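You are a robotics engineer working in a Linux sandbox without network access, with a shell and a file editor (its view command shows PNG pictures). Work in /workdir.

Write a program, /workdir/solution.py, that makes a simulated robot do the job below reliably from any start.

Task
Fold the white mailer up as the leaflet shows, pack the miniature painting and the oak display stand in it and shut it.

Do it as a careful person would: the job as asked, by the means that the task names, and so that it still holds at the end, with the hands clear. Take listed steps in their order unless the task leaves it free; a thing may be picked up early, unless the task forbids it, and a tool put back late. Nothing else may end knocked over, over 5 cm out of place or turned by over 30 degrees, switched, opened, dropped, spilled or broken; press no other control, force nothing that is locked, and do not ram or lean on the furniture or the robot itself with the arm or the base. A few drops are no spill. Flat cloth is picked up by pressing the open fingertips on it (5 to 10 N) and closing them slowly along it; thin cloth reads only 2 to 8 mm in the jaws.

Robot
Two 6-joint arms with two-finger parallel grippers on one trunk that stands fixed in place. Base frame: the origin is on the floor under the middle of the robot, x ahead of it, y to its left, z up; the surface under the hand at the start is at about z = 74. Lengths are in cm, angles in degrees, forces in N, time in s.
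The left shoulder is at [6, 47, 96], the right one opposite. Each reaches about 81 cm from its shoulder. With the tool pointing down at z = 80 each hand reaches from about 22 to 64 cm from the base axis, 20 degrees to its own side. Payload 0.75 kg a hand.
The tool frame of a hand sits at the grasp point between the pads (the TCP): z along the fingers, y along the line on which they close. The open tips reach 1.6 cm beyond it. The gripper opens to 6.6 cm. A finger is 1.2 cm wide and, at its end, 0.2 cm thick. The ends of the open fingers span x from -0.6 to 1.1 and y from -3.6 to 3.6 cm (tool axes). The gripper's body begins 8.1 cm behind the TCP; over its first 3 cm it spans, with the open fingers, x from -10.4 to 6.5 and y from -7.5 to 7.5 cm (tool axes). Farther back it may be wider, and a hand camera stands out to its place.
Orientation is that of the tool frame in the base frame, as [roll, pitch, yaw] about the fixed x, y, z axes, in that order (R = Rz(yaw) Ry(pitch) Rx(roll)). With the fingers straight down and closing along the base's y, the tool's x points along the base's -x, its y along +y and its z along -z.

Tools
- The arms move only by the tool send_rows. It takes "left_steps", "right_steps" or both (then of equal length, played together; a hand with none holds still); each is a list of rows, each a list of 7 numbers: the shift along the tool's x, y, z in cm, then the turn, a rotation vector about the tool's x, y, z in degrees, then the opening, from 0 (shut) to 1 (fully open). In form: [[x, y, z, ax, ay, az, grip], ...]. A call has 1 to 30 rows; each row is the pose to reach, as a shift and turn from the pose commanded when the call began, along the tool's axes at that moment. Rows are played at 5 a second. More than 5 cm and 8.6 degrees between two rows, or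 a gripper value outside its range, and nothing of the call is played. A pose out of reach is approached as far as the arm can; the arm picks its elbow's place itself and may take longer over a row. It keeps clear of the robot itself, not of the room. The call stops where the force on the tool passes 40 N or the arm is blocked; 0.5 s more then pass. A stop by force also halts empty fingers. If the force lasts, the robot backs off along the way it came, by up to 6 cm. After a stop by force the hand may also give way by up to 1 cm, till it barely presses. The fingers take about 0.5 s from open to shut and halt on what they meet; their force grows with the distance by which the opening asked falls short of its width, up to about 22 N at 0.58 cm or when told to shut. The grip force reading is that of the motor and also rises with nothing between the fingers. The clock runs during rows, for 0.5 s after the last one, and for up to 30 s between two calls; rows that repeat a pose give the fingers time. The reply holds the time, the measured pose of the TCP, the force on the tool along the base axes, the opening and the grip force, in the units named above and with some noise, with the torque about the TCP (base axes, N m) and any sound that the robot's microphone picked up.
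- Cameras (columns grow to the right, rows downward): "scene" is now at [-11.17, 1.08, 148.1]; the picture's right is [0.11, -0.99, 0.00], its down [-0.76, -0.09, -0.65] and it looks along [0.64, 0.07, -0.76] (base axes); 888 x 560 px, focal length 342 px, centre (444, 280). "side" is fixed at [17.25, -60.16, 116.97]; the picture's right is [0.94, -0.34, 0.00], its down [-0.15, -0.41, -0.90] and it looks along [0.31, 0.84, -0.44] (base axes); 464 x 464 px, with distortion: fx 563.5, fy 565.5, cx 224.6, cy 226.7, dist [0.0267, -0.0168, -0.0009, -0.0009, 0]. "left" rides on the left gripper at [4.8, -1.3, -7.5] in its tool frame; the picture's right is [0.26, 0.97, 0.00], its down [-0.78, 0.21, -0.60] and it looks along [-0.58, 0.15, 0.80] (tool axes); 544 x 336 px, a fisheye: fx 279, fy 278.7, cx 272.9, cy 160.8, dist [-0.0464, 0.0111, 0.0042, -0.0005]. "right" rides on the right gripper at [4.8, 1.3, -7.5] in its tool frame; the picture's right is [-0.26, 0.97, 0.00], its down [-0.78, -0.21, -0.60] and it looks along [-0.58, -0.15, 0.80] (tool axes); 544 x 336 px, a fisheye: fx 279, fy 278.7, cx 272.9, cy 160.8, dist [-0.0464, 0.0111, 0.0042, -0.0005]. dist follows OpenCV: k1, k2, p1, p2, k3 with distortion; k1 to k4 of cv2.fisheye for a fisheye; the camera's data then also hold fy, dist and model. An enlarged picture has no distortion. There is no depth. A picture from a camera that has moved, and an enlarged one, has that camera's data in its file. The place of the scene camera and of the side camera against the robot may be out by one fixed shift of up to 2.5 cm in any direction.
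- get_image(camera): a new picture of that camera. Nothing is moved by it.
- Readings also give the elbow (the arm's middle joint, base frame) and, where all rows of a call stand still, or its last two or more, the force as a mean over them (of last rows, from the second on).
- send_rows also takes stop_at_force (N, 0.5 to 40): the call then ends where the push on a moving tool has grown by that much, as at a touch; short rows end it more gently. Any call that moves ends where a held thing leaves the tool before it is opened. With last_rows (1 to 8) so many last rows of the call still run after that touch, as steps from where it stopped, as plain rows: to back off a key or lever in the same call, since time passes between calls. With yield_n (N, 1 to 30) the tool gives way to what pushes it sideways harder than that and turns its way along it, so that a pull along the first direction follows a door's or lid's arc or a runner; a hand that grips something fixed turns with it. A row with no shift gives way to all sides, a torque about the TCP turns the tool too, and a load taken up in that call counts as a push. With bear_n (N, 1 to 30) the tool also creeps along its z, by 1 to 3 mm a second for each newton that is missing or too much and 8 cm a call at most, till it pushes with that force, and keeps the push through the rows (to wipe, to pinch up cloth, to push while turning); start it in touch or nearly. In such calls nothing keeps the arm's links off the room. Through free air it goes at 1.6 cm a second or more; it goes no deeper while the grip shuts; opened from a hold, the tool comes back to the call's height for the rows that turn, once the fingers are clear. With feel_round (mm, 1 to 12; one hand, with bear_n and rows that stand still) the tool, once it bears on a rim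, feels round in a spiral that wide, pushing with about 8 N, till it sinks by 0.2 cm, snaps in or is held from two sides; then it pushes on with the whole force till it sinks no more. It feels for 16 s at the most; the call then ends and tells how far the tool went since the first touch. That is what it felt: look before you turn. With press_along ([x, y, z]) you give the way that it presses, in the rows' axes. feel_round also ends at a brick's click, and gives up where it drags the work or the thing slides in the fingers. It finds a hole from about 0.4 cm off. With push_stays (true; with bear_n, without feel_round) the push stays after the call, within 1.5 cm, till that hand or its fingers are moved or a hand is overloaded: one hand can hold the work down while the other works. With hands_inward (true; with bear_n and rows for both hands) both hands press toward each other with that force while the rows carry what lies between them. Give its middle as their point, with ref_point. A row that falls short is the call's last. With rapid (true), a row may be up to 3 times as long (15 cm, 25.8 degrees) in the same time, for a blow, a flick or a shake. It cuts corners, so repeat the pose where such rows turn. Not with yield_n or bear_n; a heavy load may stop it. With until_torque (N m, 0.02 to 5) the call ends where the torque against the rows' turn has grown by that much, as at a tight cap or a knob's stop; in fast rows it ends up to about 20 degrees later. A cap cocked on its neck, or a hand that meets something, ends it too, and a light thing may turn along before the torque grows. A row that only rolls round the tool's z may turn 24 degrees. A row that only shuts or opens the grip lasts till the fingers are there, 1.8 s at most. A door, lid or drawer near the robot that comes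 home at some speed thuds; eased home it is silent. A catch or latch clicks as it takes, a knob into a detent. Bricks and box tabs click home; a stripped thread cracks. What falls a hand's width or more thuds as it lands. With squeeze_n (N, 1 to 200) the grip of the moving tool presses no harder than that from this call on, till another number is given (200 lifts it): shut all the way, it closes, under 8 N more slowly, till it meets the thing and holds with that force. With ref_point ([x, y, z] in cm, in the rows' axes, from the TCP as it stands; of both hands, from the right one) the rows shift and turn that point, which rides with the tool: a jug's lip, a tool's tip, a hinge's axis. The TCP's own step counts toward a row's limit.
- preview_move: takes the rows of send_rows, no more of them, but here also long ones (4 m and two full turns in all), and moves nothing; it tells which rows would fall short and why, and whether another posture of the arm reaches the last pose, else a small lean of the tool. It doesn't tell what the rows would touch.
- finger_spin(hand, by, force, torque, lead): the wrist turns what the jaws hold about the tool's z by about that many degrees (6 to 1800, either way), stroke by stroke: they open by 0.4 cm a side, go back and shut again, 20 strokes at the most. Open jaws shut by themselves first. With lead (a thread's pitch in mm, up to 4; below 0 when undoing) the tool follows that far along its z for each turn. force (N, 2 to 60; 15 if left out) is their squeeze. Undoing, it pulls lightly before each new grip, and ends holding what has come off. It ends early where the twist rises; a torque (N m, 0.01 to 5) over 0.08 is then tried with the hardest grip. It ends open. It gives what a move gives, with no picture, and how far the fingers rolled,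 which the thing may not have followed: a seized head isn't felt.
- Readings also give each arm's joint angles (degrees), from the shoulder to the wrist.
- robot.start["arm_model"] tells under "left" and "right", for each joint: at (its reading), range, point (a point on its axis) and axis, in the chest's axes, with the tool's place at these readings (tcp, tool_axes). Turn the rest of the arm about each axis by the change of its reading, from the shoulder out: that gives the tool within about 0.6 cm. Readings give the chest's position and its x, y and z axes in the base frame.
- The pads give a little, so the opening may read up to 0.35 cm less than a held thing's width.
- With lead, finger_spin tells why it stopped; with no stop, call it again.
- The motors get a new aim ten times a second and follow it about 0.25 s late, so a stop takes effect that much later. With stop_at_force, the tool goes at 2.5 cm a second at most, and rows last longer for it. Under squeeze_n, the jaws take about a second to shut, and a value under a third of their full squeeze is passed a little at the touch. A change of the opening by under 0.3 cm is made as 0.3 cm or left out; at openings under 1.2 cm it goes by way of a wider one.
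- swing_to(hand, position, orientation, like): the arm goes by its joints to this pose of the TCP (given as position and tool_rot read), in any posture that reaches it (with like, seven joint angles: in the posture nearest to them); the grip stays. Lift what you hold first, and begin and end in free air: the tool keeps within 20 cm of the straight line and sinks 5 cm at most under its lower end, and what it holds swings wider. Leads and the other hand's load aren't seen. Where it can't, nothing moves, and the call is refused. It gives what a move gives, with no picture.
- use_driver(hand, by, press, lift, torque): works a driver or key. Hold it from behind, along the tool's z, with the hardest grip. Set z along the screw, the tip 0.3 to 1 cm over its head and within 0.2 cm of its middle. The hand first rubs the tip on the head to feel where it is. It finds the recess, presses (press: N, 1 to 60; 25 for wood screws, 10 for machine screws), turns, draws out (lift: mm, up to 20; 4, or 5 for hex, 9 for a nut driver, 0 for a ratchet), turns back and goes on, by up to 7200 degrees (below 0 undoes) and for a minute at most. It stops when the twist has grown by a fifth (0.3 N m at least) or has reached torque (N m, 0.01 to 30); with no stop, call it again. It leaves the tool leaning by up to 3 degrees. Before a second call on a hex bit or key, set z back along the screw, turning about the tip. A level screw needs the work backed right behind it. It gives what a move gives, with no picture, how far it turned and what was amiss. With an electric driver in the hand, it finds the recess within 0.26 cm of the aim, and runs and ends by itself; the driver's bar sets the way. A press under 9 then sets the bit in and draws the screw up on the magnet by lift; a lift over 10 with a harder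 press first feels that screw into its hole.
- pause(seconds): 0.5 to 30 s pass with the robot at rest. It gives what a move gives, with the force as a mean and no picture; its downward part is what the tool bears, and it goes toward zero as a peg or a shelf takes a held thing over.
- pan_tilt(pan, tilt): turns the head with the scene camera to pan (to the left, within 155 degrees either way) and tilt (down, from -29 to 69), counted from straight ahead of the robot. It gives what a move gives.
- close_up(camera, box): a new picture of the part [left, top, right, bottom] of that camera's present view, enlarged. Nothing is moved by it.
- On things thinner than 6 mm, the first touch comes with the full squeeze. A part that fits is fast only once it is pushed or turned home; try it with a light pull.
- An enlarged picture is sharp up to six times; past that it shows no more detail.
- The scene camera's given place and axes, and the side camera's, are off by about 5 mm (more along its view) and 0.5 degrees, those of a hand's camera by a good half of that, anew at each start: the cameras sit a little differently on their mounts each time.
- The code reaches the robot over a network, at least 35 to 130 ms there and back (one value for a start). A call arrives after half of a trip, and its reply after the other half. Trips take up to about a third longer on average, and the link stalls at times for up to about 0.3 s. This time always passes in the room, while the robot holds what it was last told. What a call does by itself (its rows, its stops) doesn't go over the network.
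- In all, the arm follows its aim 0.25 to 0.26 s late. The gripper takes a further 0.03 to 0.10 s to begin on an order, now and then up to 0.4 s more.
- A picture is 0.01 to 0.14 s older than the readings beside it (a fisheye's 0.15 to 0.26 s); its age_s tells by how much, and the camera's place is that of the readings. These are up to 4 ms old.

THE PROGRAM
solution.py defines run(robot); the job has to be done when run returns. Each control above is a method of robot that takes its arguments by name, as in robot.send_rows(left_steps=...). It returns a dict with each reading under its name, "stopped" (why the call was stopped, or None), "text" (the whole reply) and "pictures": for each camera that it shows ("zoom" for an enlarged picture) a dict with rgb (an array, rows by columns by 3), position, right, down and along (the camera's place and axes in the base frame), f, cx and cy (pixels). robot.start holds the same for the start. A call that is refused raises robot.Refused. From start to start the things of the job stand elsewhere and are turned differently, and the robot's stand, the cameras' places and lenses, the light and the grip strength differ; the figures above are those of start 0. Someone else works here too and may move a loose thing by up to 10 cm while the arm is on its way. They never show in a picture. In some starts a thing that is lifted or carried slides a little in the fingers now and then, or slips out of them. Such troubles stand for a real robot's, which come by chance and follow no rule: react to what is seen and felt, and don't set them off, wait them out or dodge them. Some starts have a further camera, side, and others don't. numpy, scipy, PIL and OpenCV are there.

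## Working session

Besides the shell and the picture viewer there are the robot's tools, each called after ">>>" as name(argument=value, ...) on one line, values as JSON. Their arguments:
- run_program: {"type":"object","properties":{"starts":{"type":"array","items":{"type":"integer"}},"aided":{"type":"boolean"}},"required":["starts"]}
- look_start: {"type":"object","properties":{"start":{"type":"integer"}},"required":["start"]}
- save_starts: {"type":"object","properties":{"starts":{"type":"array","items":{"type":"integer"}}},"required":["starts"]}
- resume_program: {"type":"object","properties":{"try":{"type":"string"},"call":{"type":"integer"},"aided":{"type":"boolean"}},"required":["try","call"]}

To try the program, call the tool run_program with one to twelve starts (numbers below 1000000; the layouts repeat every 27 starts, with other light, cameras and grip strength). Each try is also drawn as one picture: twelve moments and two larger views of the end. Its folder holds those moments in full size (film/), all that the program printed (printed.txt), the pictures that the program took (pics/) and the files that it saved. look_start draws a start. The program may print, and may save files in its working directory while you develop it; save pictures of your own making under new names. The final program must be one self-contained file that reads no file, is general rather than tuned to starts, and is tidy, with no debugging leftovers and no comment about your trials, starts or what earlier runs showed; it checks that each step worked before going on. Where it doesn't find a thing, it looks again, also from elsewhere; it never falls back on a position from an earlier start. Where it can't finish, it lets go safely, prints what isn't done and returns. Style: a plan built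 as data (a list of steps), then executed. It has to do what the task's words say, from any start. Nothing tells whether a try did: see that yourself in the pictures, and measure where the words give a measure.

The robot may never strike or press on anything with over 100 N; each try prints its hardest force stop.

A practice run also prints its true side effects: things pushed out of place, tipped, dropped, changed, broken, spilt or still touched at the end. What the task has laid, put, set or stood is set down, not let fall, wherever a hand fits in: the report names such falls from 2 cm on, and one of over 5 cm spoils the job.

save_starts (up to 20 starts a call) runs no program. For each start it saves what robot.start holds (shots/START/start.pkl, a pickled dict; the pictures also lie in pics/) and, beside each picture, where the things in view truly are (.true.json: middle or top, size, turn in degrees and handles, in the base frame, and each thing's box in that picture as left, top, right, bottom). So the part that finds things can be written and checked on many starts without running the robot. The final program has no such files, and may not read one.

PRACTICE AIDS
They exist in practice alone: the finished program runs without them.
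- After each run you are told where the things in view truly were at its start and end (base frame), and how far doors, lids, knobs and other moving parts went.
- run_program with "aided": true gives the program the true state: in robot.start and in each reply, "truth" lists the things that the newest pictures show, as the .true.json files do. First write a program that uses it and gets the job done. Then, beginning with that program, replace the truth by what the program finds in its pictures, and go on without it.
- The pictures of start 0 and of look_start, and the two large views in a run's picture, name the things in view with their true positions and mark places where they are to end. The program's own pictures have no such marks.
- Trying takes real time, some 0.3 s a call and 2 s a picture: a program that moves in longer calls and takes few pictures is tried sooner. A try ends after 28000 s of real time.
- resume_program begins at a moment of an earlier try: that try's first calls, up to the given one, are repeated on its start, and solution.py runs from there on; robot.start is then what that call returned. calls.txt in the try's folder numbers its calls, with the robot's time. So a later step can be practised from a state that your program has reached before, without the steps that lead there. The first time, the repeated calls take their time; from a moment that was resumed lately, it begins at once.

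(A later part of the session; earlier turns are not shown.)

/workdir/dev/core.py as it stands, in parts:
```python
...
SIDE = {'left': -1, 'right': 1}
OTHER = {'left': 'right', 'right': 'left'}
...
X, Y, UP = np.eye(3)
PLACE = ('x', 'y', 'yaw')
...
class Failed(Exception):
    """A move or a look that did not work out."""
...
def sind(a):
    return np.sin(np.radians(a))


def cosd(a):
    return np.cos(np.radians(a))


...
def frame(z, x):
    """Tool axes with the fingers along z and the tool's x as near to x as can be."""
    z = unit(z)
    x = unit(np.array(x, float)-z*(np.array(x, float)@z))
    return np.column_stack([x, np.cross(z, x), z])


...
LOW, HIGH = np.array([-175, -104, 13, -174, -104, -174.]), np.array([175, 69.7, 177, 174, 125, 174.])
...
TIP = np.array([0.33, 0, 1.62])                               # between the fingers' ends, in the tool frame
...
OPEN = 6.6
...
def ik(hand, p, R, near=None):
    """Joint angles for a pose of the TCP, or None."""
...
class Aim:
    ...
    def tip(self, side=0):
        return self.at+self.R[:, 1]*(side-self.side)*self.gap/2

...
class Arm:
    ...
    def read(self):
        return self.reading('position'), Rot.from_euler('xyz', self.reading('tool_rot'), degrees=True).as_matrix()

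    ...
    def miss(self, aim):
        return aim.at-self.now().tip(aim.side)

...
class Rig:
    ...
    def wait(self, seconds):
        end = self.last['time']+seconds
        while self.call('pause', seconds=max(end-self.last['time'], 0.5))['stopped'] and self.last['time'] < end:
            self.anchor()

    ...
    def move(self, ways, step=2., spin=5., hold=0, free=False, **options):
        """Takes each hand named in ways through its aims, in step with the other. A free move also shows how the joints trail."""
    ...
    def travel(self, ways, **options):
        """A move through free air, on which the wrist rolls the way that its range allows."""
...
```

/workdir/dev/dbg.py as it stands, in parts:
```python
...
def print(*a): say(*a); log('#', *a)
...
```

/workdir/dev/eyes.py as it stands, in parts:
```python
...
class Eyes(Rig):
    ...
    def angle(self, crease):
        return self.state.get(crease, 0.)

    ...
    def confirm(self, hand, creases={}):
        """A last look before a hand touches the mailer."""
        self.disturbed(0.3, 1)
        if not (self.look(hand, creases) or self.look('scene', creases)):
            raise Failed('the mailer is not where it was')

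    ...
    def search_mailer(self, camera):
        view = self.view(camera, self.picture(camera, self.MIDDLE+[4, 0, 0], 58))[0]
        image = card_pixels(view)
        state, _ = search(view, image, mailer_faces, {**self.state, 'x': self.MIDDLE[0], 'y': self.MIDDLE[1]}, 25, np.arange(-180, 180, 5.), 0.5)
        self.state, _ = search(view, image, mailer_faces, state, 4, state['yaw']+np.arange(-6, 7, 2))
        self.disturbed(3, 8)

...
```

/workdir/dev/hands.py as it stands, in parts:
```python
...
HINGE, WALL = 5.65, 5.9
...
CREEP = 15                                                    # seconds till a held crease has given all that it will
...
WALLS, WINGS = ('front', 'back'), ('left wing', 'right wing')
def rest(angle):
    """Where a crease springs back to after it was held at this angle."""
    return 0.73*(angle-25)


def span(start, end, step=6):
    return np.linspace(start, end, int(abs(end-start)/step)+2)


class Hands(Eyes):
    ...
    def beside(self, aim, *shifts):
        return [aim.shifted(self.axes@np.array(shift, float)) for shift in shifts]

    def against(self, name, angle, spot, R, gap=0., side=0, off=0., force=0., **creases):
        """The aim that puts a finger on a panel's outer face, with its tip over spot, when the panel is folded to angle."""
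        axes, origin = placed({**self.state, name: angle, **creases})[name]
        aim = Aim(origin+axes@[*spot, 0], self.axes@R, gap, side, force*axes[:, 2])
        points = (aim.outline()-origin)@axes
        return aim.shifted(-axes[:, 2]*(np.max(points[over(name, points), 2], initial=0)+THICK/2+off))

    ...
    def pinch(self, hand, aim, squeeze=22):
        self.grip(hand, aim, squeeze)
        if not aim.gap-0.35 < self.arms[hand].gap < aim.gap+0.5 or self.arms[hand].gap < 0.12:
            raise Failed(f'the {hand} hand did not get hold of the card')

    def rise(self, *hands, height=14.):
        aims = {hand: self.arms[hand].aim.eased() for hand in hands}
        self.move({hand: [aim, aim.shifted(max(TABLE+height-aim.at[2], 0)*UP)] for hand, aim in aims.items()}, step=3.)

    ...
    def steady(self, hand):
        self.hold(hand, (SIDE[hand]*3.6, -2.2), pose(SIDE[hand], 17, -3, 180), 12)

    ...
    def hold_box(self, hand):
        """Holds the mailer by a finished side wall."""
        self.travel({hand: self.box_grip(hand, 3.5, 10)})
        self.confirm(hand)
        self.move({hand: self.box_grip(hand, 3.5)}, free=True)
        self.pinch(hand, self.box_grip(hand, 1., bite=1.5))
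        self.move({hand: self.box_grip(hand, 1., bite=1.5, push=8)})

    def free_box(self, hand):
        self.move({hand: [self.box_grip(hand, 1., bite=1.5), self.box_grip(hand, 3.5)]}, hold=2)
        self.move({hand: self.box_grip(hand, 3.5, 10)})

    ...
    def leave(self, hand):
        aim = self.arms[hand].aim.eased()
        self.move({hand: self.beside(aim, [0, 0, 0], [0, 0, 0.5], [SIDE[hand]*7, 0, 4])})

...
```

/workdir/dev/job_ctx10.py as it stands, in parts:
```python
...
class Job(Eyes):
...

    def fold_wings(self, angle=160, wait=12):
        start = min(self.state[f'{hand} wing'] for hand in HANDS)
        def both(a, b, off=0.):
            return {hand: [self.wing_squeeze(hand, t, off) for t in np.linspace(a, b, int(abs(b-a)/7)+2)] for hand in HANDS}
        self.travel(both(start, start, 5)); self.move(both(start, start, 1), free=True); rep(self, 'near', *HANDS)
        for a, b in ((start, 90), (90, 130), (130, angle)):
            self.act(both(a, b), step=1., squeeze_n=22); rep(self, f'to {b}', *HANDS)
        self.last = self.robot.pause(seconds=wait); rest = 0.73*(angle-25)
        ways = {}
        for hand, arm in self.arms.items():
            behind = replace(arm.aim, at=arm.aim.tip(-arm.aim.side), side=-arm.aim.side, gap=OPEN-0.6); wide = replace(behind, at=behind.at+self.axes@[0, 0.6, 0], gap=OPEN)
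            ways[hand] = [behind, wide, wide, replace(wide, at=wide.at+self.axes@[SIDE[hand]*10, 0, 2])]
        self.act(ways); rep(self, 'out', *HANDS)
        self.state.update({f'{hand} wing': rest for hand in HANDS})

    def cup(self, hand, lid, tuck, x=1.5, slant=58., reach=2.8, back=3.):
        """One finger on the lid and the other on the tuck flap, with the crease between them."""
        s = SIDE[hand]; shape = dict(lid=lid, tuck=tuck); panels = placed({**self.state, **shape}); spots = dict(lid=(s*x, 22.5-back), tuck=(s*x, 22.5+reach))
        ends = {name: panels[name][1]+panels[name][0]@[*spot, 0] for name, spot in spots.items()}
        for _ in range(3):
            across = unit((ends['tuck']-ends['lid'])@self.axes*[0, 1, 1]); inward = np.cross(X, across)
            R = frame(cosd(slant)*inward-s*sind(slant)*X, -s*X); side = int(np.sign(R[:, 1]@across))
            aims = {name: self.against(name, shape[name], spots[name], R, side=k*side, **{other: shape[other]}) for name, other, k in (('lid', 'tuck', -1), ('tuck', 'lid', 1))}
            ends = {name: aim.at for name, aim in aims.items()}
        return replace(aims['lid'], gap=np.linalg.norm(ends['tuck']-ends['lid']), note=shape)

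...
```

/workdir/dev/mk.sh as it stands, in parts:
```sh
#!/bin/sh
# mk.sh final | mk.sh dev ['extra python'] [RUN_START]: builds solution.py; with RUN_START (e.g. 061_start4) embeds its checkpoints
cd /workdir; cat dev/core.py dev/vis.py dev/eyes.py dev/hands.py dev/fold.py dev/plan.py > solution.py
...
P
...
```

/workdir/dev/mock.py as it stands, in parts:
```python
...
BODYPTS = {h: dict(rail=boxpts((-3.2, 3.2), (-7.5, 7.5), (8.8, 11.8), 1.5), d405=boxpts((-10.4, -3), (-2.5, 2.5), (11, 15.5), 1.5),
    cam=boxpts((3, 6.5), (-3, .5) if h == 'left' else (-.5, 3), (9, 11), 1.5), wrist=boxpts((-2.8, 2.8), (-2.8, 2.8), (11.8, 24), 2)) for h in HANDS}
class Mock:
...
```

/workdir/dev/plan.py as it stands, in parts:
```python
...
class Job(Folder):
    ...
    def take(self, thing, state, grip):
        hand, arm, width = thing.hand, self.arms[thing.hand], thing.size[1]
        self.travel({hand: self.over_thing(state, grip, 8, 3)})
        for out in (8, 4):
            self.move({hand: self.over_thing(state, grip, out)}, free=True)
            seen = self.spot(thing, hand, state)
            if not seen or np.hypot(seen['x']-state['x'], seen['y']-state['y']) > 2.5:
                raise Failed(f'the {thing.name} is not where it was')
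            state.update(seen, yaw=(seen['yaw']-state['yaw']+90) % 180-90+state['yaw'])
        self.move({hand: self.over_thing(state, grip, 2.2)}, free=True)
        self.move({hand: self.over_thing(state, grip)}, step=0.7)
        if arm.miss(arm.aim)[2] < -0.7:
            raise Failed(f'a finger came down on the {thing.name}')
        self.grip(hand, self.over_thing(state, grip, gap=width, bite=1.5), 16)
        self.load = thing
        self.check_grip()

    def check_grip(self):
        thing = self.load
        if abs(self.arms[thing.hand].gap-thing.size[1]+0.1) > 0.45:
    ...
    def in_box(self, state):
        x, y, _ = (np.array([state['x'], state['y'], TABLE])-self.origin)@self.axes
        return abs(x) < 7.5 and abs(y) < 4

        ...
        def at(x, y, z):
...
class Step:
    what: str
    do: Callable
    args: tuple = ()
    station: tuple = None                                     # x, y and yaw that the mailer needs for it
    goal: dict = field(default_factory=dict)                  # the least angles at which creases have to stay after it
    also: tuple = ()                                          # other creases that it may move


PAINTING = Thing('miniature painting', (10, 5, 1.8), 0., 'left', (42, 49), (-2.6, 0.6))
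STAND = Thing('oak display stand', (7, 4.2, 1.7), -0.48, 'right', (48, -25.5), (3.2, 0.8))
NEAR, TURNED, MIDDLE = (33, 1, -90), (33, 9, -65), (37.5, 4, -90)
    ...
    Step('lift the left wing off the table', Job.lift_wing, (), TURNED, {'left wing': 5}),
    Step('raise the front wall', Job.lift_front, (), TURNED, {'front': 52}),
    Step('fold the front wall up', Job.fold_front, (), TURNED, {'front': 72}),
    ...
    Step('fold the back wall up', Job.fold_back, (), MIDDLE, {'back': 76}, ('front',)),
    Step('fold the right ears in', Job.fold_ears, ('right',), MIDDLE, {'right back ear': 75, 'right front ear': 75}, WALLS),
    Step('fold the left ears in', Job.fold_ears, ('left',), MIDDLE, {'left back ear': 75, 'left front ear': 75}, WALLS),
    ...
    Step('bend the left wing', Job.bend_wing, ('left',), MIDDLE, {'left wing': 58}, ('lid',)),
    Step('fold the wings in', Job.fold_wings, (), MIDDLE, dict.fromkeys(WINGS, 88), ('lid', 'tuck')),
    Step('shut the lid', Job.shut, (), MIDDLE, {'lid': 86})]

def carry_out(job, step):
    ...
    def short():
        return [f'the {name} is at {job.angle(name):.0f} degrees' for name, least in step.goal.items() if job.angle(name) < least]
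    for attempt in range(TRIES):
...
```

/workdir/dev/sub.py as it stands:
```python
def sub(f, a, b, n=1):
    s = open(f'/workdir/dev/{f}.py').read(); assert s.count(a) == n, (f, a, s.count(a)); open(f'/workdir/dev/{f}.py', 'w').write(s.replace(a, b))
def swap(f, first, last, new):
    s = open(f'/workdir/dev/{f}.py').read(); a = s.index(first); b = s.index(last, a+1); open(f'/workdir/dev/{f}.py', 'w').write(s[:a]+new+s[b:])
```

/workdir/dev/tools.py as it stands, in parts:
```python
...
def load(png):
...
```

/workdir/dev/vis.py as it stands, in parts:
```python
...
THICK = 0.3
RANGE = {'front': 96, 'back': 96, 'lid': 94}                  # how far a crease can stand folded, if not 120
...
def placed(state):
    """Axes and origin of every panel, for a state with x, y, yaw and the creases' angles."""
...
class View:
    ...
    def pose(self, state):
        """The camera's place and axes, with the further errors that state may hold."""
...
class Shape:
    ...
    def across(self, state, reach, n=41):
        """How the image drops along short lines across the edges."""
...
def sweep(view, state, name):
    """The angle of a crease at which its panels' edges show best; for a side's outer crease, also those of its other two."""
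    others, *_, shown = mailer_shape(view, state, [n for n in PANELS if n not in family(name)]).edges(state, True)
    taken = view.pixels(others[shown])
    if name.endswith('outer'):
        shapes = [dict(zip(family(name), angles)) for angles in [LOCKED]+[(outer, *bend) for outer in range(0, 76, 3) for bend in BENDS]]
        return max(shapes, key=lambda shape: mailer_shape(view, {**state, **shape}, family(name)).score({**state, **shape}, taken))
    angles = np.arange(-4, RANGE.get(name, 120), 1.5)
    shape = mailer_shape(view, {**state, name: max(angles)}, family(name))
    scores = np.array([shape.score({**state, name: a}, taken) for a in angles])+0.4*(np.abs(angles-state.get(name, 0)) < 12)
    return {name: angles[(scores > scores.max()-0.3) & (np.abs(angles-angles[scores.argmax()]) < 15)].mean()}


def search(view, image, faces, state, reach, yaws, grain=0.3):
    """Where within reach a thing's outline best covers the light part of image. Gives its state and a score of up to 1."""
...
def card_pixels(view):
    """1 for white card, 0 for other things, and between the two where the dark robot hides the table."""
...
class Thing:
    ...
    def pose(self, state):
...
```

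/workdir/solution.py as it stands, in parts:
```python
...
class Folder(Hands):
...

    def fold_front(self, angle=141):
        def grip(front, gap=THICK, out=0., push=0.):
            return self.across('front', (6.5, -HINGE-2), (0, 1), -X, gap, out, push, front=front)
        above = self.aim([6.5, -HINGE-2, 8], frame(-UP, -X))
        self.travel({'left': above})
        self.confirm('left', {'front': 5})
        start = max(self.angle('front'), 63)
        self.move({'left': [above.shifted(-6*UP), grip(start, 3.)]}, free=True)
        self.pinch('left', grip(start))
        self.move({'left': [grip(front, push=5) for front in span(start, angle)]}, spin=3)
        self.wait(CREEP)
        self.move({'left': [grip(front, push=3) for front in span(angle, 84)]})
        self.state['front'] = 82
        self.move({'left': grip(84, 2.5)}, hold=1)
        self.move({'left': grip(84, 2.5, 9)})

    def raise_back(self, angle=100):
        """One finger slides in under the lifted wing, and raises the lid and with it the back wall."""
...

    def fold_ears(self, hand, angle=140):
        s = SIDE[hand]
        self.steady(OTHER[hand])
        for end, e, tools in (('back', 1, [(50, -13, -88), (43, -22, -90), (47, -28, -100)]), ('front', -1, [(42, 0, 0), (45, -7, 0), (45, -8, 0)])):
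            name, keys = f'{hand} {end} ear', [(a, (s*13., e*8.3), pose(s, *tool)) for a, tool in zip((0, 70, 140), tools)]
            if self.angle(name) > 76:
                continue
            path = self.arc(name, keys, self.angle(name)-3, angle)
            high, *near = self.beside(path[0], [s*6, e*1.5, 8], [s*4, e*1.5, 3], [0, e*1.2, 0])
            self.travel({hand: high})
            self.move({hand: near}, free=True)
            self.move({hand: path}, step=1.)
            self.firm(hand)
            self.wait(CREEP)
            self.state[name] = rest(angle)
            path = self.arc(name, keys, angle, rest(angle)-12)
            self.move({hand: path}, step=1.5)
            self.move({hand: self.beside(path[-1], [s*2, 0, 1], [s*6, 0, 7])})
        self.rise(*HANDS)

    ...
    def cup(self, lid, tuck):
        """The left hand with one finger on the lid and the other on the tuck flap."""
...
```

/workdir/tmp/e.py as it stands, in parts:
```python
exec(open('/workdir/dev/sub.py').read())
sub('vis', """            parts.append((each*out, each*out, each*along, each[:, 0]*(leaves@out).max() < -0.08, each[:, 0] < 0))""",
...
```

```bash
cd /workdir && cat > tmp/t2.py <<'E'
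import sys; sys.argv=['x','99']
src=open('/workdir/dev/mock.py').read().split("first, last =")[0]; exec(src)
st = pickle.load(open('/workdir/shots/4/start.pkl','rb')); j=Job(Mock(st))
P=np.concatenate(list(BODYPTS['left'].values()))
def ev(Xg,tilt,stn,fr):
    j.state=dict(zip(PLACE,stn)); a=j.across('front',(Xg,-HINGE-2),(sind(tilt),cosd(tilt)),-X,THICK,0,0,front=fr)
    p=a.tip()-a.R@TIP; q=ik('left',p,a.R)
    if q is None: return -99,-99,-99,-99
    W=P@a.R.T+p
    return np.minimum(q-LOW,HIGH-q).min(), np.hypot(np.maximum(W[:,0]-17,0),np.maximum(W[:,2]-83.3,0)).min(), W[:,2].min()-74, q[2]
for y in (9,10,11):
  for Xg in (3.5,5,6.5,7.5):
    out=[]
    for tilt in (-10,0,10,20):
        r=np.array([ev(Xg,tilt,(33+dx,y+dy,-65+dw),fr) for dx in (-.5,.7) for dy in (-1,1) for dw in (-3,1) for fr in (63,100,141)])
        out.append(f"t{tilt}: lim {r[:,0].min():.1f} plate {r[:,1].min():.1f} table {r[:,2].min():.1f}")
    print(y,Xg,' | '.join(out))
E
python3 tmp/t2.py; grep -h "fold_front:7" runs/063*/log.txt | cut -c1-100;  grep -h -A1 "straddle:37" runs/063*/log.txt | grep -o "f=[56][0-9]$" | tr '\n' ' '
```

```text
9 3.5 t-10: lim -4.8 plate 0.0 table 0.6 | t0: lim 5.8 plate 0.0 table 1.1 | t10: lim 12.4 plate 0.0 table 0.7 | t20: lim 17.2 plate 0.0 table 0.2
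9 5 t-10: lim -99.0 plate -99.0 table -99.0 | t0: lim 2.3 plate 0.0 table 1.1 | t10: lim 10.0 plate 0.0 table 0.7 | t20: lim 15.2 plate 0.0 table 0.2
9 6.5 t-10: lim -99.0 plate -99.0 table -99.0 | t0: lim -2.1 plate 0.0 table 1.1 | t10: lim 7.3 plate 0.0 table 0.7 | t20: lim 13.1 plate 0.0 table 0.2
9 7.5 t-10: lim -99.0 plate -99.0 table -99.0 | t0: lim -6.2 plate 0.0 table 1.1 | t10: lim 5.2 plate 0.0 table 0.7 | t20: lim 11.6 plate 0.0 table 0.2
10 3.5 t-10: lim -2.0 plate 0.0 table 0.6 | t0: lim 7.3 plate 0.0 table 1.1 | t10: lim 13.5 plate 0.0 table 0.7 | t20: lim 18.0 plate 0.0 table 0.2
10 5 t-10: lim -8.6 plate 0.0 table 0.6 | t0: lim 4.1 plate 0.0 table 1.1 | t10: lim 11.2 plate 0.0 table 0.7 | t20: lim 16.2 plate 0.0 table 0.2
10 6.5 t-10: lim -99.0 plate -99.0 table -99.0 | t0: lim 0.3 plate 0.0 table 1.1 | t10: lim 8.7 plate 0.0 table 0.7 | t20: lim 14.2 plate 0.0 table 0.2
10 7.5 t-10: lim -99.0 plate -99.0 table -99.0 | t0: lim -3.0 plate 0.0 table 1.1 | t10: lim 6.8 plate 0.0 table 0.7 | t20: lim 12.8 plate 0.0 table 0.2
11 3.5 t-10: lim 0.3 plate 0.0 table 0.6 | t0: lim 8.7 plate 0.0 table 1.1 | t10: lim 14.6 plate 0.0 table 0.7 | t20: lim 18.9 plate 0.0 table 0.2
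11 5 t-10: lim -4.7 plate 0.0 table 0.6 | t0: lim 5.7 plate 0.0 table 1.1 | t10: lim 12.4 plate 0.0 table 0.7 | t20: lim 17.1 plate 0.0 table 0.2
11 6.5 t-10: lim -99.0 plate -99.0 table -99.0 | t0: lim 2.3 plate 0.0 table 1.1 | t10: lim 10.0 plate 0.0 table 0.7 | t20: lim 15.2 plate 0.0 table 0.2
11 7.5 t-10: lim -99.0 plate -99.0 table -99.0 | t0: lim -0.5 plate 0.0 table 1.1 | t10: lim 8.2 plate 0.0 table 0.7 | t20: lim 13.8 plate 0.0 table 0.2
312 fold_front:7 l 6.58,-6.42,2.00 m-0.1,-0.0,-0.0 gap4.47 g0 F-18,2,3 
339 fold_front:7 l 6.68,-6.47,1.86 m-0.2,0.0,0.1 gap3.53 g0 F-20,3,5 
356 fold_front:7 l 6.70,-6.44,1.97 m-0.2,-0.0,0.0 gap3.77 g0 F-16,3,4 
330 fold_front:7 l 6.71,-6.42,2.32 m-0.2,-0.1,-0.4 gap3.92 g0 F-17,3,4 
367 fold_front:7 l 6.56,-6.42,2.22 m-0.1,-0.0,-0.2 gap4.51 g0 F-21,2,4 
317 fold_front:7 l 6.69,-6.44,2.02 m-0.2,-0.1,-0.1 gap3.6 g0 F-20,3,4 
362 fold_front:7 l 6.65,-6.32,2.00 m-0.2,-0.1,0.0 gap3.96 g0 F-15,1,4 
383 fold_front:7 l 6.53,-6.46,1.97 m-0.0,0.1,0.0 gap3.03 g0 F-16,2,3 
404 fold_front:7 l 6.53,-6.37,2.00 m-0.0,-0.0,0.0 gap3.03 g0 F-20,2,4 
425 fold_front:7 l 6.60,-6.42,2.06 m-0.1,0.0,-0.1 gap3.03 g0 F-17,3,4 
341 fold_front:7 l 6.57,-6.43,2.01 m-0.1,-0.0,-0.0 gap4.22 g0 F-16,2,4 
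f=67 f=50 f=66 f=66 f=63 f=66 f=63 f=52 f=68 f=66 
```

```bash
cd /workdir && cat > tmp/e1.py <<'E'
exec(open('/workdir/dev/sub.py').read())
swap('fold', "    def fold_front(", "        self.move({'left': [above.shifted", '''    def fold_front(self, angle=141):
        def grip(front, gap=THICK, out=0., push=0.):
            return self.across('front', (5.5, -HINGE-2), (sind(4), cosd(4)), -X, gap, out, push, front=front)
        above = self.aim([5.5, -HINGE-2, 8], frame(-UP, -X))
        self.travel({'left': above})
        self.confirm('left', {'front': 5})
        start = max(self.angle('front'), 69)
''')
sub('fold', "    def fold_ears(self, hand, angle=140):", '''    def flatten_wing(self, angle=-24):
        """The wing that was lifted is bent back, or it would stand in the way of the side wall."""
        def grip(wing, gap=THICK, out=0.):
            return self.across('left wing', (-10.9, 17.9), (cosd(33), -sind(33)), Y, gap, out, **{'left wing': wing})
        self.steady('right')
        start = self.angle('left wing')
        self.travel({'left': grip(start, 4., 6)})
        self.move({'left': grip(start, 4.)}, free=True)
        self.pinch('left', grip(start))
        self.move({'left': [grip(wing) for wing in span(start, angle)]})
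        self.wait(3)
        self.move({'left': [grip(wing) for wing in span(angle, -3)]})
        self.state['left wing'] = -3
        self.move({'left': grip(-3, 3.)}, hold=1)
        self.move({'left': grip(-3, 3., 6)})
        self.rise('right')

    def fold_ears(self, hand, angle=140):''')
swap('fold', "    def fold_wings(", "    def cup(", '''    def fold_wing(self, hand, angle=160):
        """Squeezes a wing onto the lid, with one fingertip on the wing and the other behind the lid."""
        s, name, R = SIDE[hand], f'{hand} wing', pose(SIDE[hand], 62, 0, 180)

        def squeeze(wing, off=0.):
            axes, origin = placed(self.state)['lid']
            aim = self.against(name, wing, (s*12.1, 17.6), R, side=-int(np.sign(R[1, 1])), off=off)
            return replace(aim, gap=float(np.clip((aim.at-origin)@axes[:, 2]+THICK/2+np.interp(wing, [100, 135], [0.8, 0]), 0, OPEN)))
        self.hold_box(OTHER[hand])
        start = self.angle(name)
        self.travel({hand: squeeze(start, 5)})
        self.move({hand: squeeze(start, 1)}, free=True)
        for a, b in ((start, max(start, 90)), (max(start, 90), 130), (130, angle)):
            self.move({hand: [squeeze(wing) for wing in span(a, b, 7)]}, step=1., squeeze_n=22)
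        self.wait(CREEP)
        aim = self.arms[hand].aim
        behind = replace(aim, at=aim.tip(-aim.side), side=-aim.side, gap=OPEN-0.6)
        self.move({hand: [behind, *self.beside(replace(behind, gap=OPEN), [0, 0.6, 0], [0, 0.6, 0], [s*10, 0.6, 2])]})
        self.state[name] = rest(angle)
        self.free_box(OTHER[hand])

''')
sub('fold', '''        self.wait(CREEP)
        self.state.update(lid=90, tuck=90)
        self.rise('left')
        self.leave('right')''', '''        self.wait(CREEP)
        proud = -self.arms['left'].miss(self.arms['left'].aim)[2]
        self.state.update(lid=90, tuck=90)
        self.rise('left')
        self.leave('right')
        if proud > 0.7:
            raise Failed(f'the lid stays {proud:.1f} cm open')''')
sub('plan', "        return abs(x) < 7.5 and abs(y) < 4", "        return abs(x) < 8.5 and abs(y) < 5.5")
sub('plan', '''        self.check_grip()
        self.travel({hand: at(s*21, -4, 4)})
''', '''        self.check_grip()
        ways = (self.arms[hand].aim, at(s*24.5, -6, 4))
        self.travel({hand: [*(replace(aim, R=frame(-UP, aim.R[:, 0])) for aim in ways), at(s*21, -4, 4)]})      # upright, it needs less room to turn
''')
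sub('plan', "(-2.6, 0.6))", "(-2.75, 0.6))")
sub('plan', "    also: tuple = ()                                          # other creases that it may move\n", "    also: tuple = ()                                          # other creases that it may move\n    most: float = 180                                         # the angle that the goal's creases must not stay over\n")
sub('plan', "    Step('fold the right ears in'", "    Step('flatten the left wing again', Job.flatten_wing, (), MIDDLE, {'left wing': -15}, WALLS, 3),\n    Step('fold the right ears in'")
sub('plan', "    Step('fold the wings in', Job.fold_wings, (), MIDDLE, dict.fromkeys(WINGS, 88), ('lid', 'tuck')),\n",
 "    Step('fold the right wing in', Job.fold_wing, ('right',), MIDDLE, {'right wing': 88}, ('lid', 'tuck')),\n    Step('fold the left wing in', Job.fold_wing, ('left',), MIDDLE, {'left wing': 88}, ('lid', 'tuck')),\n")
sub('plan', "for name, least in step.goal.items() if job.angle(name) < least]", "for name, least in step.goal.items() if not least <= job.angle(name) <= step.most]")
sub('plan', "{'front': 52}", "{'front': 54}")
sub('vis', "    angles = np.arange(-4, RANGE.get(name, 120), 1.5)", "    angles = np.arange(-10 if name.endswith('wing') else -4, RANGE.get(name, 120), 1.5)")
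sub('eyes', '''        image = card_pixels(view)
        state, _ = search(view, image, mailer_faces, {**self.state, 'x': self.MIDDLE[0], 'y': self.MIDDLE[1]}, 25, np.arange(-180, 180, 5.), 0.5)''',
'''        image, yaws = card_pixels(view), self.state['yaw']+np.arange(-70, 71, 5.) if self.angle('front') > 20 else np.arange(-180, 180, 5.)
        state, _ = search(view, image, mailer_faces, {**self.state, 'x': self.MIDDLE[0], 'y': self.MIDDLE[1]}, 25, yaws, 0.5)''')
E
python3 tmp/e1.py && python3 dev/mock.py 4,5 2>&1 | cut -c1-220
```

```text
start 4 step 6 t=273: l plate 1.9 rail@straddle:18
start 4 step 7 t=313: l table 1.0 rail@fold_front:9; l plate 1.2 rail@fold_front:7
start 4 step 8 t=370: r plate 2.5 d405@hold:7
start 4 step 9 t=441: l plate 1.9 rail@drag:20; l leaflet 0.0 rail@fold_back:7
start 4 step 13 t=700: hands 1.8 @grip:2
start 4 step 14 t=752: hands 2.3 @roll_side:16
start 4 step 18 t=918: r q4 0.5 @bend_wing:8
start 4 step 19 t=973: l q4 3.0 @bend_wing:8
start 4 total 1121
start 5 step 2 t=90: l plate 1.5 rail@take:10
start 5 step 6 t=273: l plate 1.9 rail@straddle:18
start 5 step 7 t=314: l table 1.0 rail@fold_front:9; l plate 1.2 rail@fold_front:7
start 5 step 8 t=371: r plate 2.5 d405@hold:7
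start 5 step 9 t=442: l plate 1.9 rail@drag:20; l leaflet 0.0 rail@fold_back:7
start 5 step 13 t=701: hands 1.8 @grip:2
start 5 step 14 t=753: hands 2.3 @roll_side:16
start 5 step 18 t=919: r q4 0.5 @bend_wing:8
start 5 step 19 t=974: l q4 3.0 @bend_wing:8
start 5 total 1122
```

```bash
cd /workdir && cat > tmp/t3.py <<'E'
import sys; sys.argv=['x','99']
src=open('/workdir/dev/mock.py').read().split("first, last =")[0]; exec(src)
for n in (0,1,2,3,5,8):
    truth = json.load(open(f'/workdir/shots/{n}/pics/000_scene.true.json'))
    if isinstance(truth, dict): truth = next(v for v in truth.values() if isinstance(v, list))
    print(n,[{k:v for k,v in t.items() if k not in('box',)} for t in truth if 'leaf' in t['name'] or 'stand' in t['name'] and 'oak' not in t['name']])
st = pickle.load(open('/workdir/shots/4/start.pkl','rb')); j=Job(Mock(st))
j.state=dict(x=37.5,y=4,yaw=-90)
for back in (48,57):
  for out in (9,0):
    a=j.across('lid', (-6.8, 15.3), (cosd(33), -sind(33)), Y, 5.5, out, 0, back=back, lid=0); p=a.tip()-a.R@TIP
    for k,P in BODYPTS['left'].items():
        W=P@a.R.T+p; i=W[:,0].argmax(); print(back,out,k,W[i].round(1),end='; ')
    print()
E
python3 tmp/t3.py
```

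```text
0 []
1 []
2 []
3 []
5 []
8 []
48 9 rail [64.4 26.7 86.5]; 48 9 d405 [58.5 33.2 87.5]; 48 9 cam [62.6 24.2 91.3]; 48 9 wrist [65.1 37.1 94.3]; 
48 0 rail [61.1 19.1 82.9]; 48 0 d405 [55.2 25.6 83.8]; 48 0 cam [59.3 16.7 87.6]; 48 0 wrist [61.8 29.6 90.7]; 
57 9 rail [62.2 26.7 89.7]; 57 9 d405 [56.2 33.2 89.7]; 57 9 cam [59.7 24.2 94.1]; 57 9 wrist [61.7 37.1 97.5]; 
57 0 rail [59.5 19.1 85.6]; 57 0 d405 [53.6 25.6 85.6]; 57 0 cam [57.  16.7 90. ]; 57 0 wrist [59.  29.6 93.4]; 
```

```bash
cd /workdir; python3 - <<'E'
import cv2,numpy as np
ims=[cv2.imread(f'/workdir/shots/{n}/pics/000_scene.png')[60:330,230:650] for n in (0,1,2,3,5,8)]
cv2.imwrite('/workdir/tmp/a.png',np.vstack([np.hstack(ims[:3]),np.hstack(ims[3:])]))
E
```

```text
(no output)
```

View /workdir/tmp/a.png

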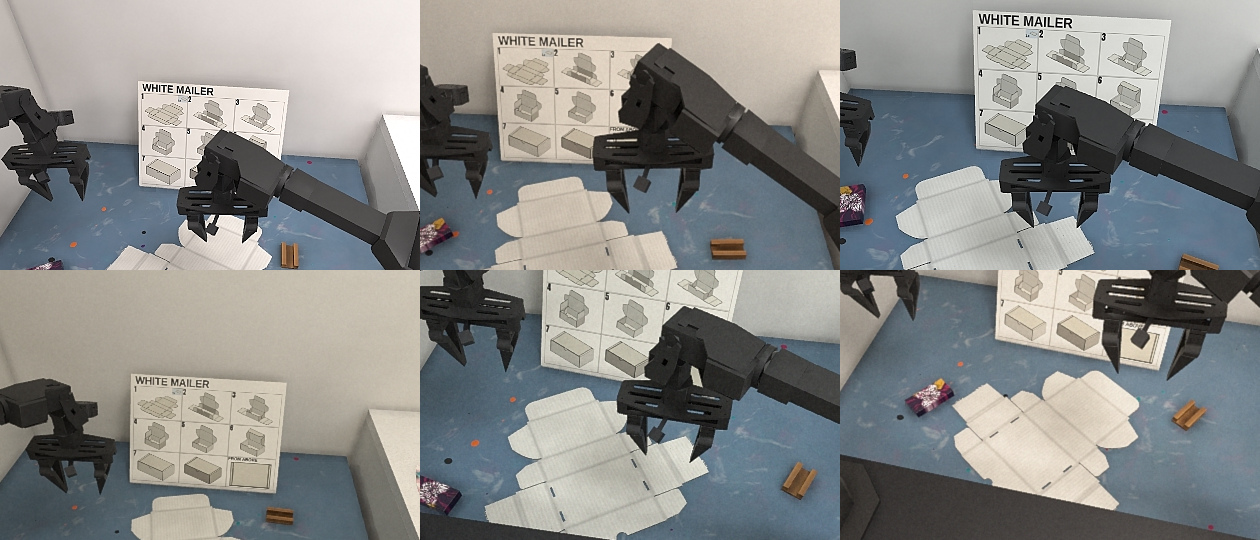

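```bash
cd /workdir && sh dev/mk.sh dev 'UNTIL=14' 063_start1
```

```text
063_start1 0@1; 1@45; 2@68; 3@91; 4@122; 5@141; 6@172; 7@204; 8@221; 9@247; 10@282; 11@306; 12@330
```

>>> resume_program(try="063_start1", call=282, aided=true)

```text
start 1: the program ran to its end; ended at 1109 s after 324 calls; force stops 3, the hardest at 49 N; side effects: none; picture: runs/064_start1/film.png
truly, at the start (base frame, cm): white mailer middle [36.4, 16.6, 74.1], turned -71.0 degrees; miniature painting middle [42.9, 48.8, 74.9], turned -47.0 degrees; white mailer inside top [36.8, 16.8, 74.3], turned -71.0 degrees; oak display stand middle [43.7, -16.2, 74.8], turned 94.0 degrees; white mailer left wall top middle [31.3, 31.4, 74.1], turned to 0.0 degrees (shut 90.0, open 0.0); white mailer left outer wall middle [32.4, 28.3, 74.1], turned to -0.0 degrees (shut 90.0, open 0.0); white mailer left inner wall middle [30.2, 34.4, 74.1], turned to 0.0 degrees (shut 90.0, open 0.0); white mailer left back ear middle [40.6, 30.3, 74.1], turned to 0.0 degrees (shut 90.0, open 0.0); white mailer left front ear middle [24.6, 24.7, 74.1], turned to -0.0 degrees (shut 90.0, open 0.0); white mailer left lid wing middle [49.2, 32.1, 74.1], turned to 0.0 degrees (shut 90.0, open 0.0); white mailer back wall middle [44.5, 19.5, 74.1], turned to -0.0 degrees (shut 90.0, open 0.0); white mailer right front ear middle [32.2, 3.0, 74.1], turned to -0.0 degrees (shut 90.0, open 0.0); white mailer lid middle [52.5, 22.3, 74.1], turned to -0.0 degrees (shut 90.0, open 0.0); white mailer front wall middle [28.3, 13.8, 74.1], turned to 0.0 degrees (shut 90.0, open 0.0); white mailer right outer wall middle [40.5, 5.0, 74.1], turned to -0.0 degrees (shut 90.0, open 0.0); white mailer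 right wall top middle [41.5, 1.9, 74.1], turned to 0.0 degrees (shut 90.0, open 0.0)
truly, at the end (base frame, cm): white mailer middle [39.8, 4.6, 74.1], turned -89.0 degrees; miniature painting middle [41.9, 49.2, 74.9], turned 2.0 degrees; white mailer inside top [40.2, 4.6, 74.3], turned -89.0 degrees; oak display stand middle [48.7, -25.1, 74.8], turned 180.0 degrees; white mailer left wall top middle [39.6, 17.5, 79.1], turned to 38.2 degrees (shut 90.0, open 0.0); white mailer left lid wing middle [47.1, 15.0, 85.5], turned to -3.6 degrees (shut 90.0, open 0.0); white mailer left inner wall middle [39.6, 14.8, 80.3], turned to 72.8 degrees (shut 90.0, open 0.0); white mailer right inner wall middle [40.1, -14.0, 75.3], turned to 23.4 degrees (shut 90.0, open 0.0); white mailer left outer wall middle [39.6, 15.7, 76.5], turned to 51.8 degrees (shut 90.0, open 0.0); white mailer left front ear middle [36.1, 13.7, 77.2], turned to 85.5 degrees (shut 90.0, open 0.0); white mailer left back ear middle [43.3, 14.0, 77.3], turned to 80.7 degrees (shut 90.0, open 0.0); white mailer right lid wing middle [47.3, -5.7, 85.5], turned to 0.3 degrees (shut 90.0, open 0.0); white mailer right wall top middle [40.1, -11.0, 74.2], turned to 0.1 degrees (shut 90.0, open 0.0); white mailer right outer wall middle [40.0, -7.7, 74.2], turned to 0.2 degrees (shut 90.0, open 0.0); white mailer right front ear middle [36.4, -4.6, 77.2], turned to 87.5 degrees (shut 90.0, open 0.0); white mailer right back ear middle [43.6, -4.8, 77.3], turned to 81.1 degrees (shut 90.0, open 0.0)
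truly, parts that move: white mailer left wall top turns from 90 (shut) to 0 (open) degrees: 0 at the start, -0.3 to 67.9 on the way, 38.2 at the end; white mailer left outer wall turns from 90 (shut) to 0 (open) degrees: -0 at the start, -0.1 to 90.5 on the way, 51.8 at the end; white mailer left inner wall turns from 90 (shut) to 0 (open) degrees: 0 at the start, 0 to 123.1 on the way, 72.8 at the end; white mailer left back ear turns from 90 (shut) to 0 (open) degrees: 0 at the start, -8.3 to 135.8 on the way, 80.7 at the end; white mailer left front ear turns from 90 (shut) to 0 (open) degrees: -0 at the start, -6.7 to 143.4 on the way, 85.5 at the end; white mailer left lid wing turns from 90 (shut) to 0 (open) degrees: 0 at the start, -22.7 to 40.1 on the way, -3.6 at the end; white mailer back wall turns from 90 (shut) to 0 (open) degrees: -0 at the start, -0 to 140.1 on the way, 81.7 at the end; white mailer right front ear turns from 90 (shut) to 0 (open) degrees: -0 at the start, -6.7 to 147 on the way, 87.5 at the end
Try 1 to fold and lock the left side: stopped in row 2 (left hand): the force on the tool passed its limit at 48 N (the readings are from after the stop); the commanded pose is now the measured one
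Try 2 to fold and lock the left side: the left outer is at 54 degrees
Try 3 to fold and lock the left side: the left outer is at 54 degrees
Try 4 to fold and lock the left side: stopped in row 2 (left hand): the force on the tool passed its limit at 49 N (the readings are from after the stop); the commanded pose is now the measured one
Not done: 13 fold and lock the left side
```

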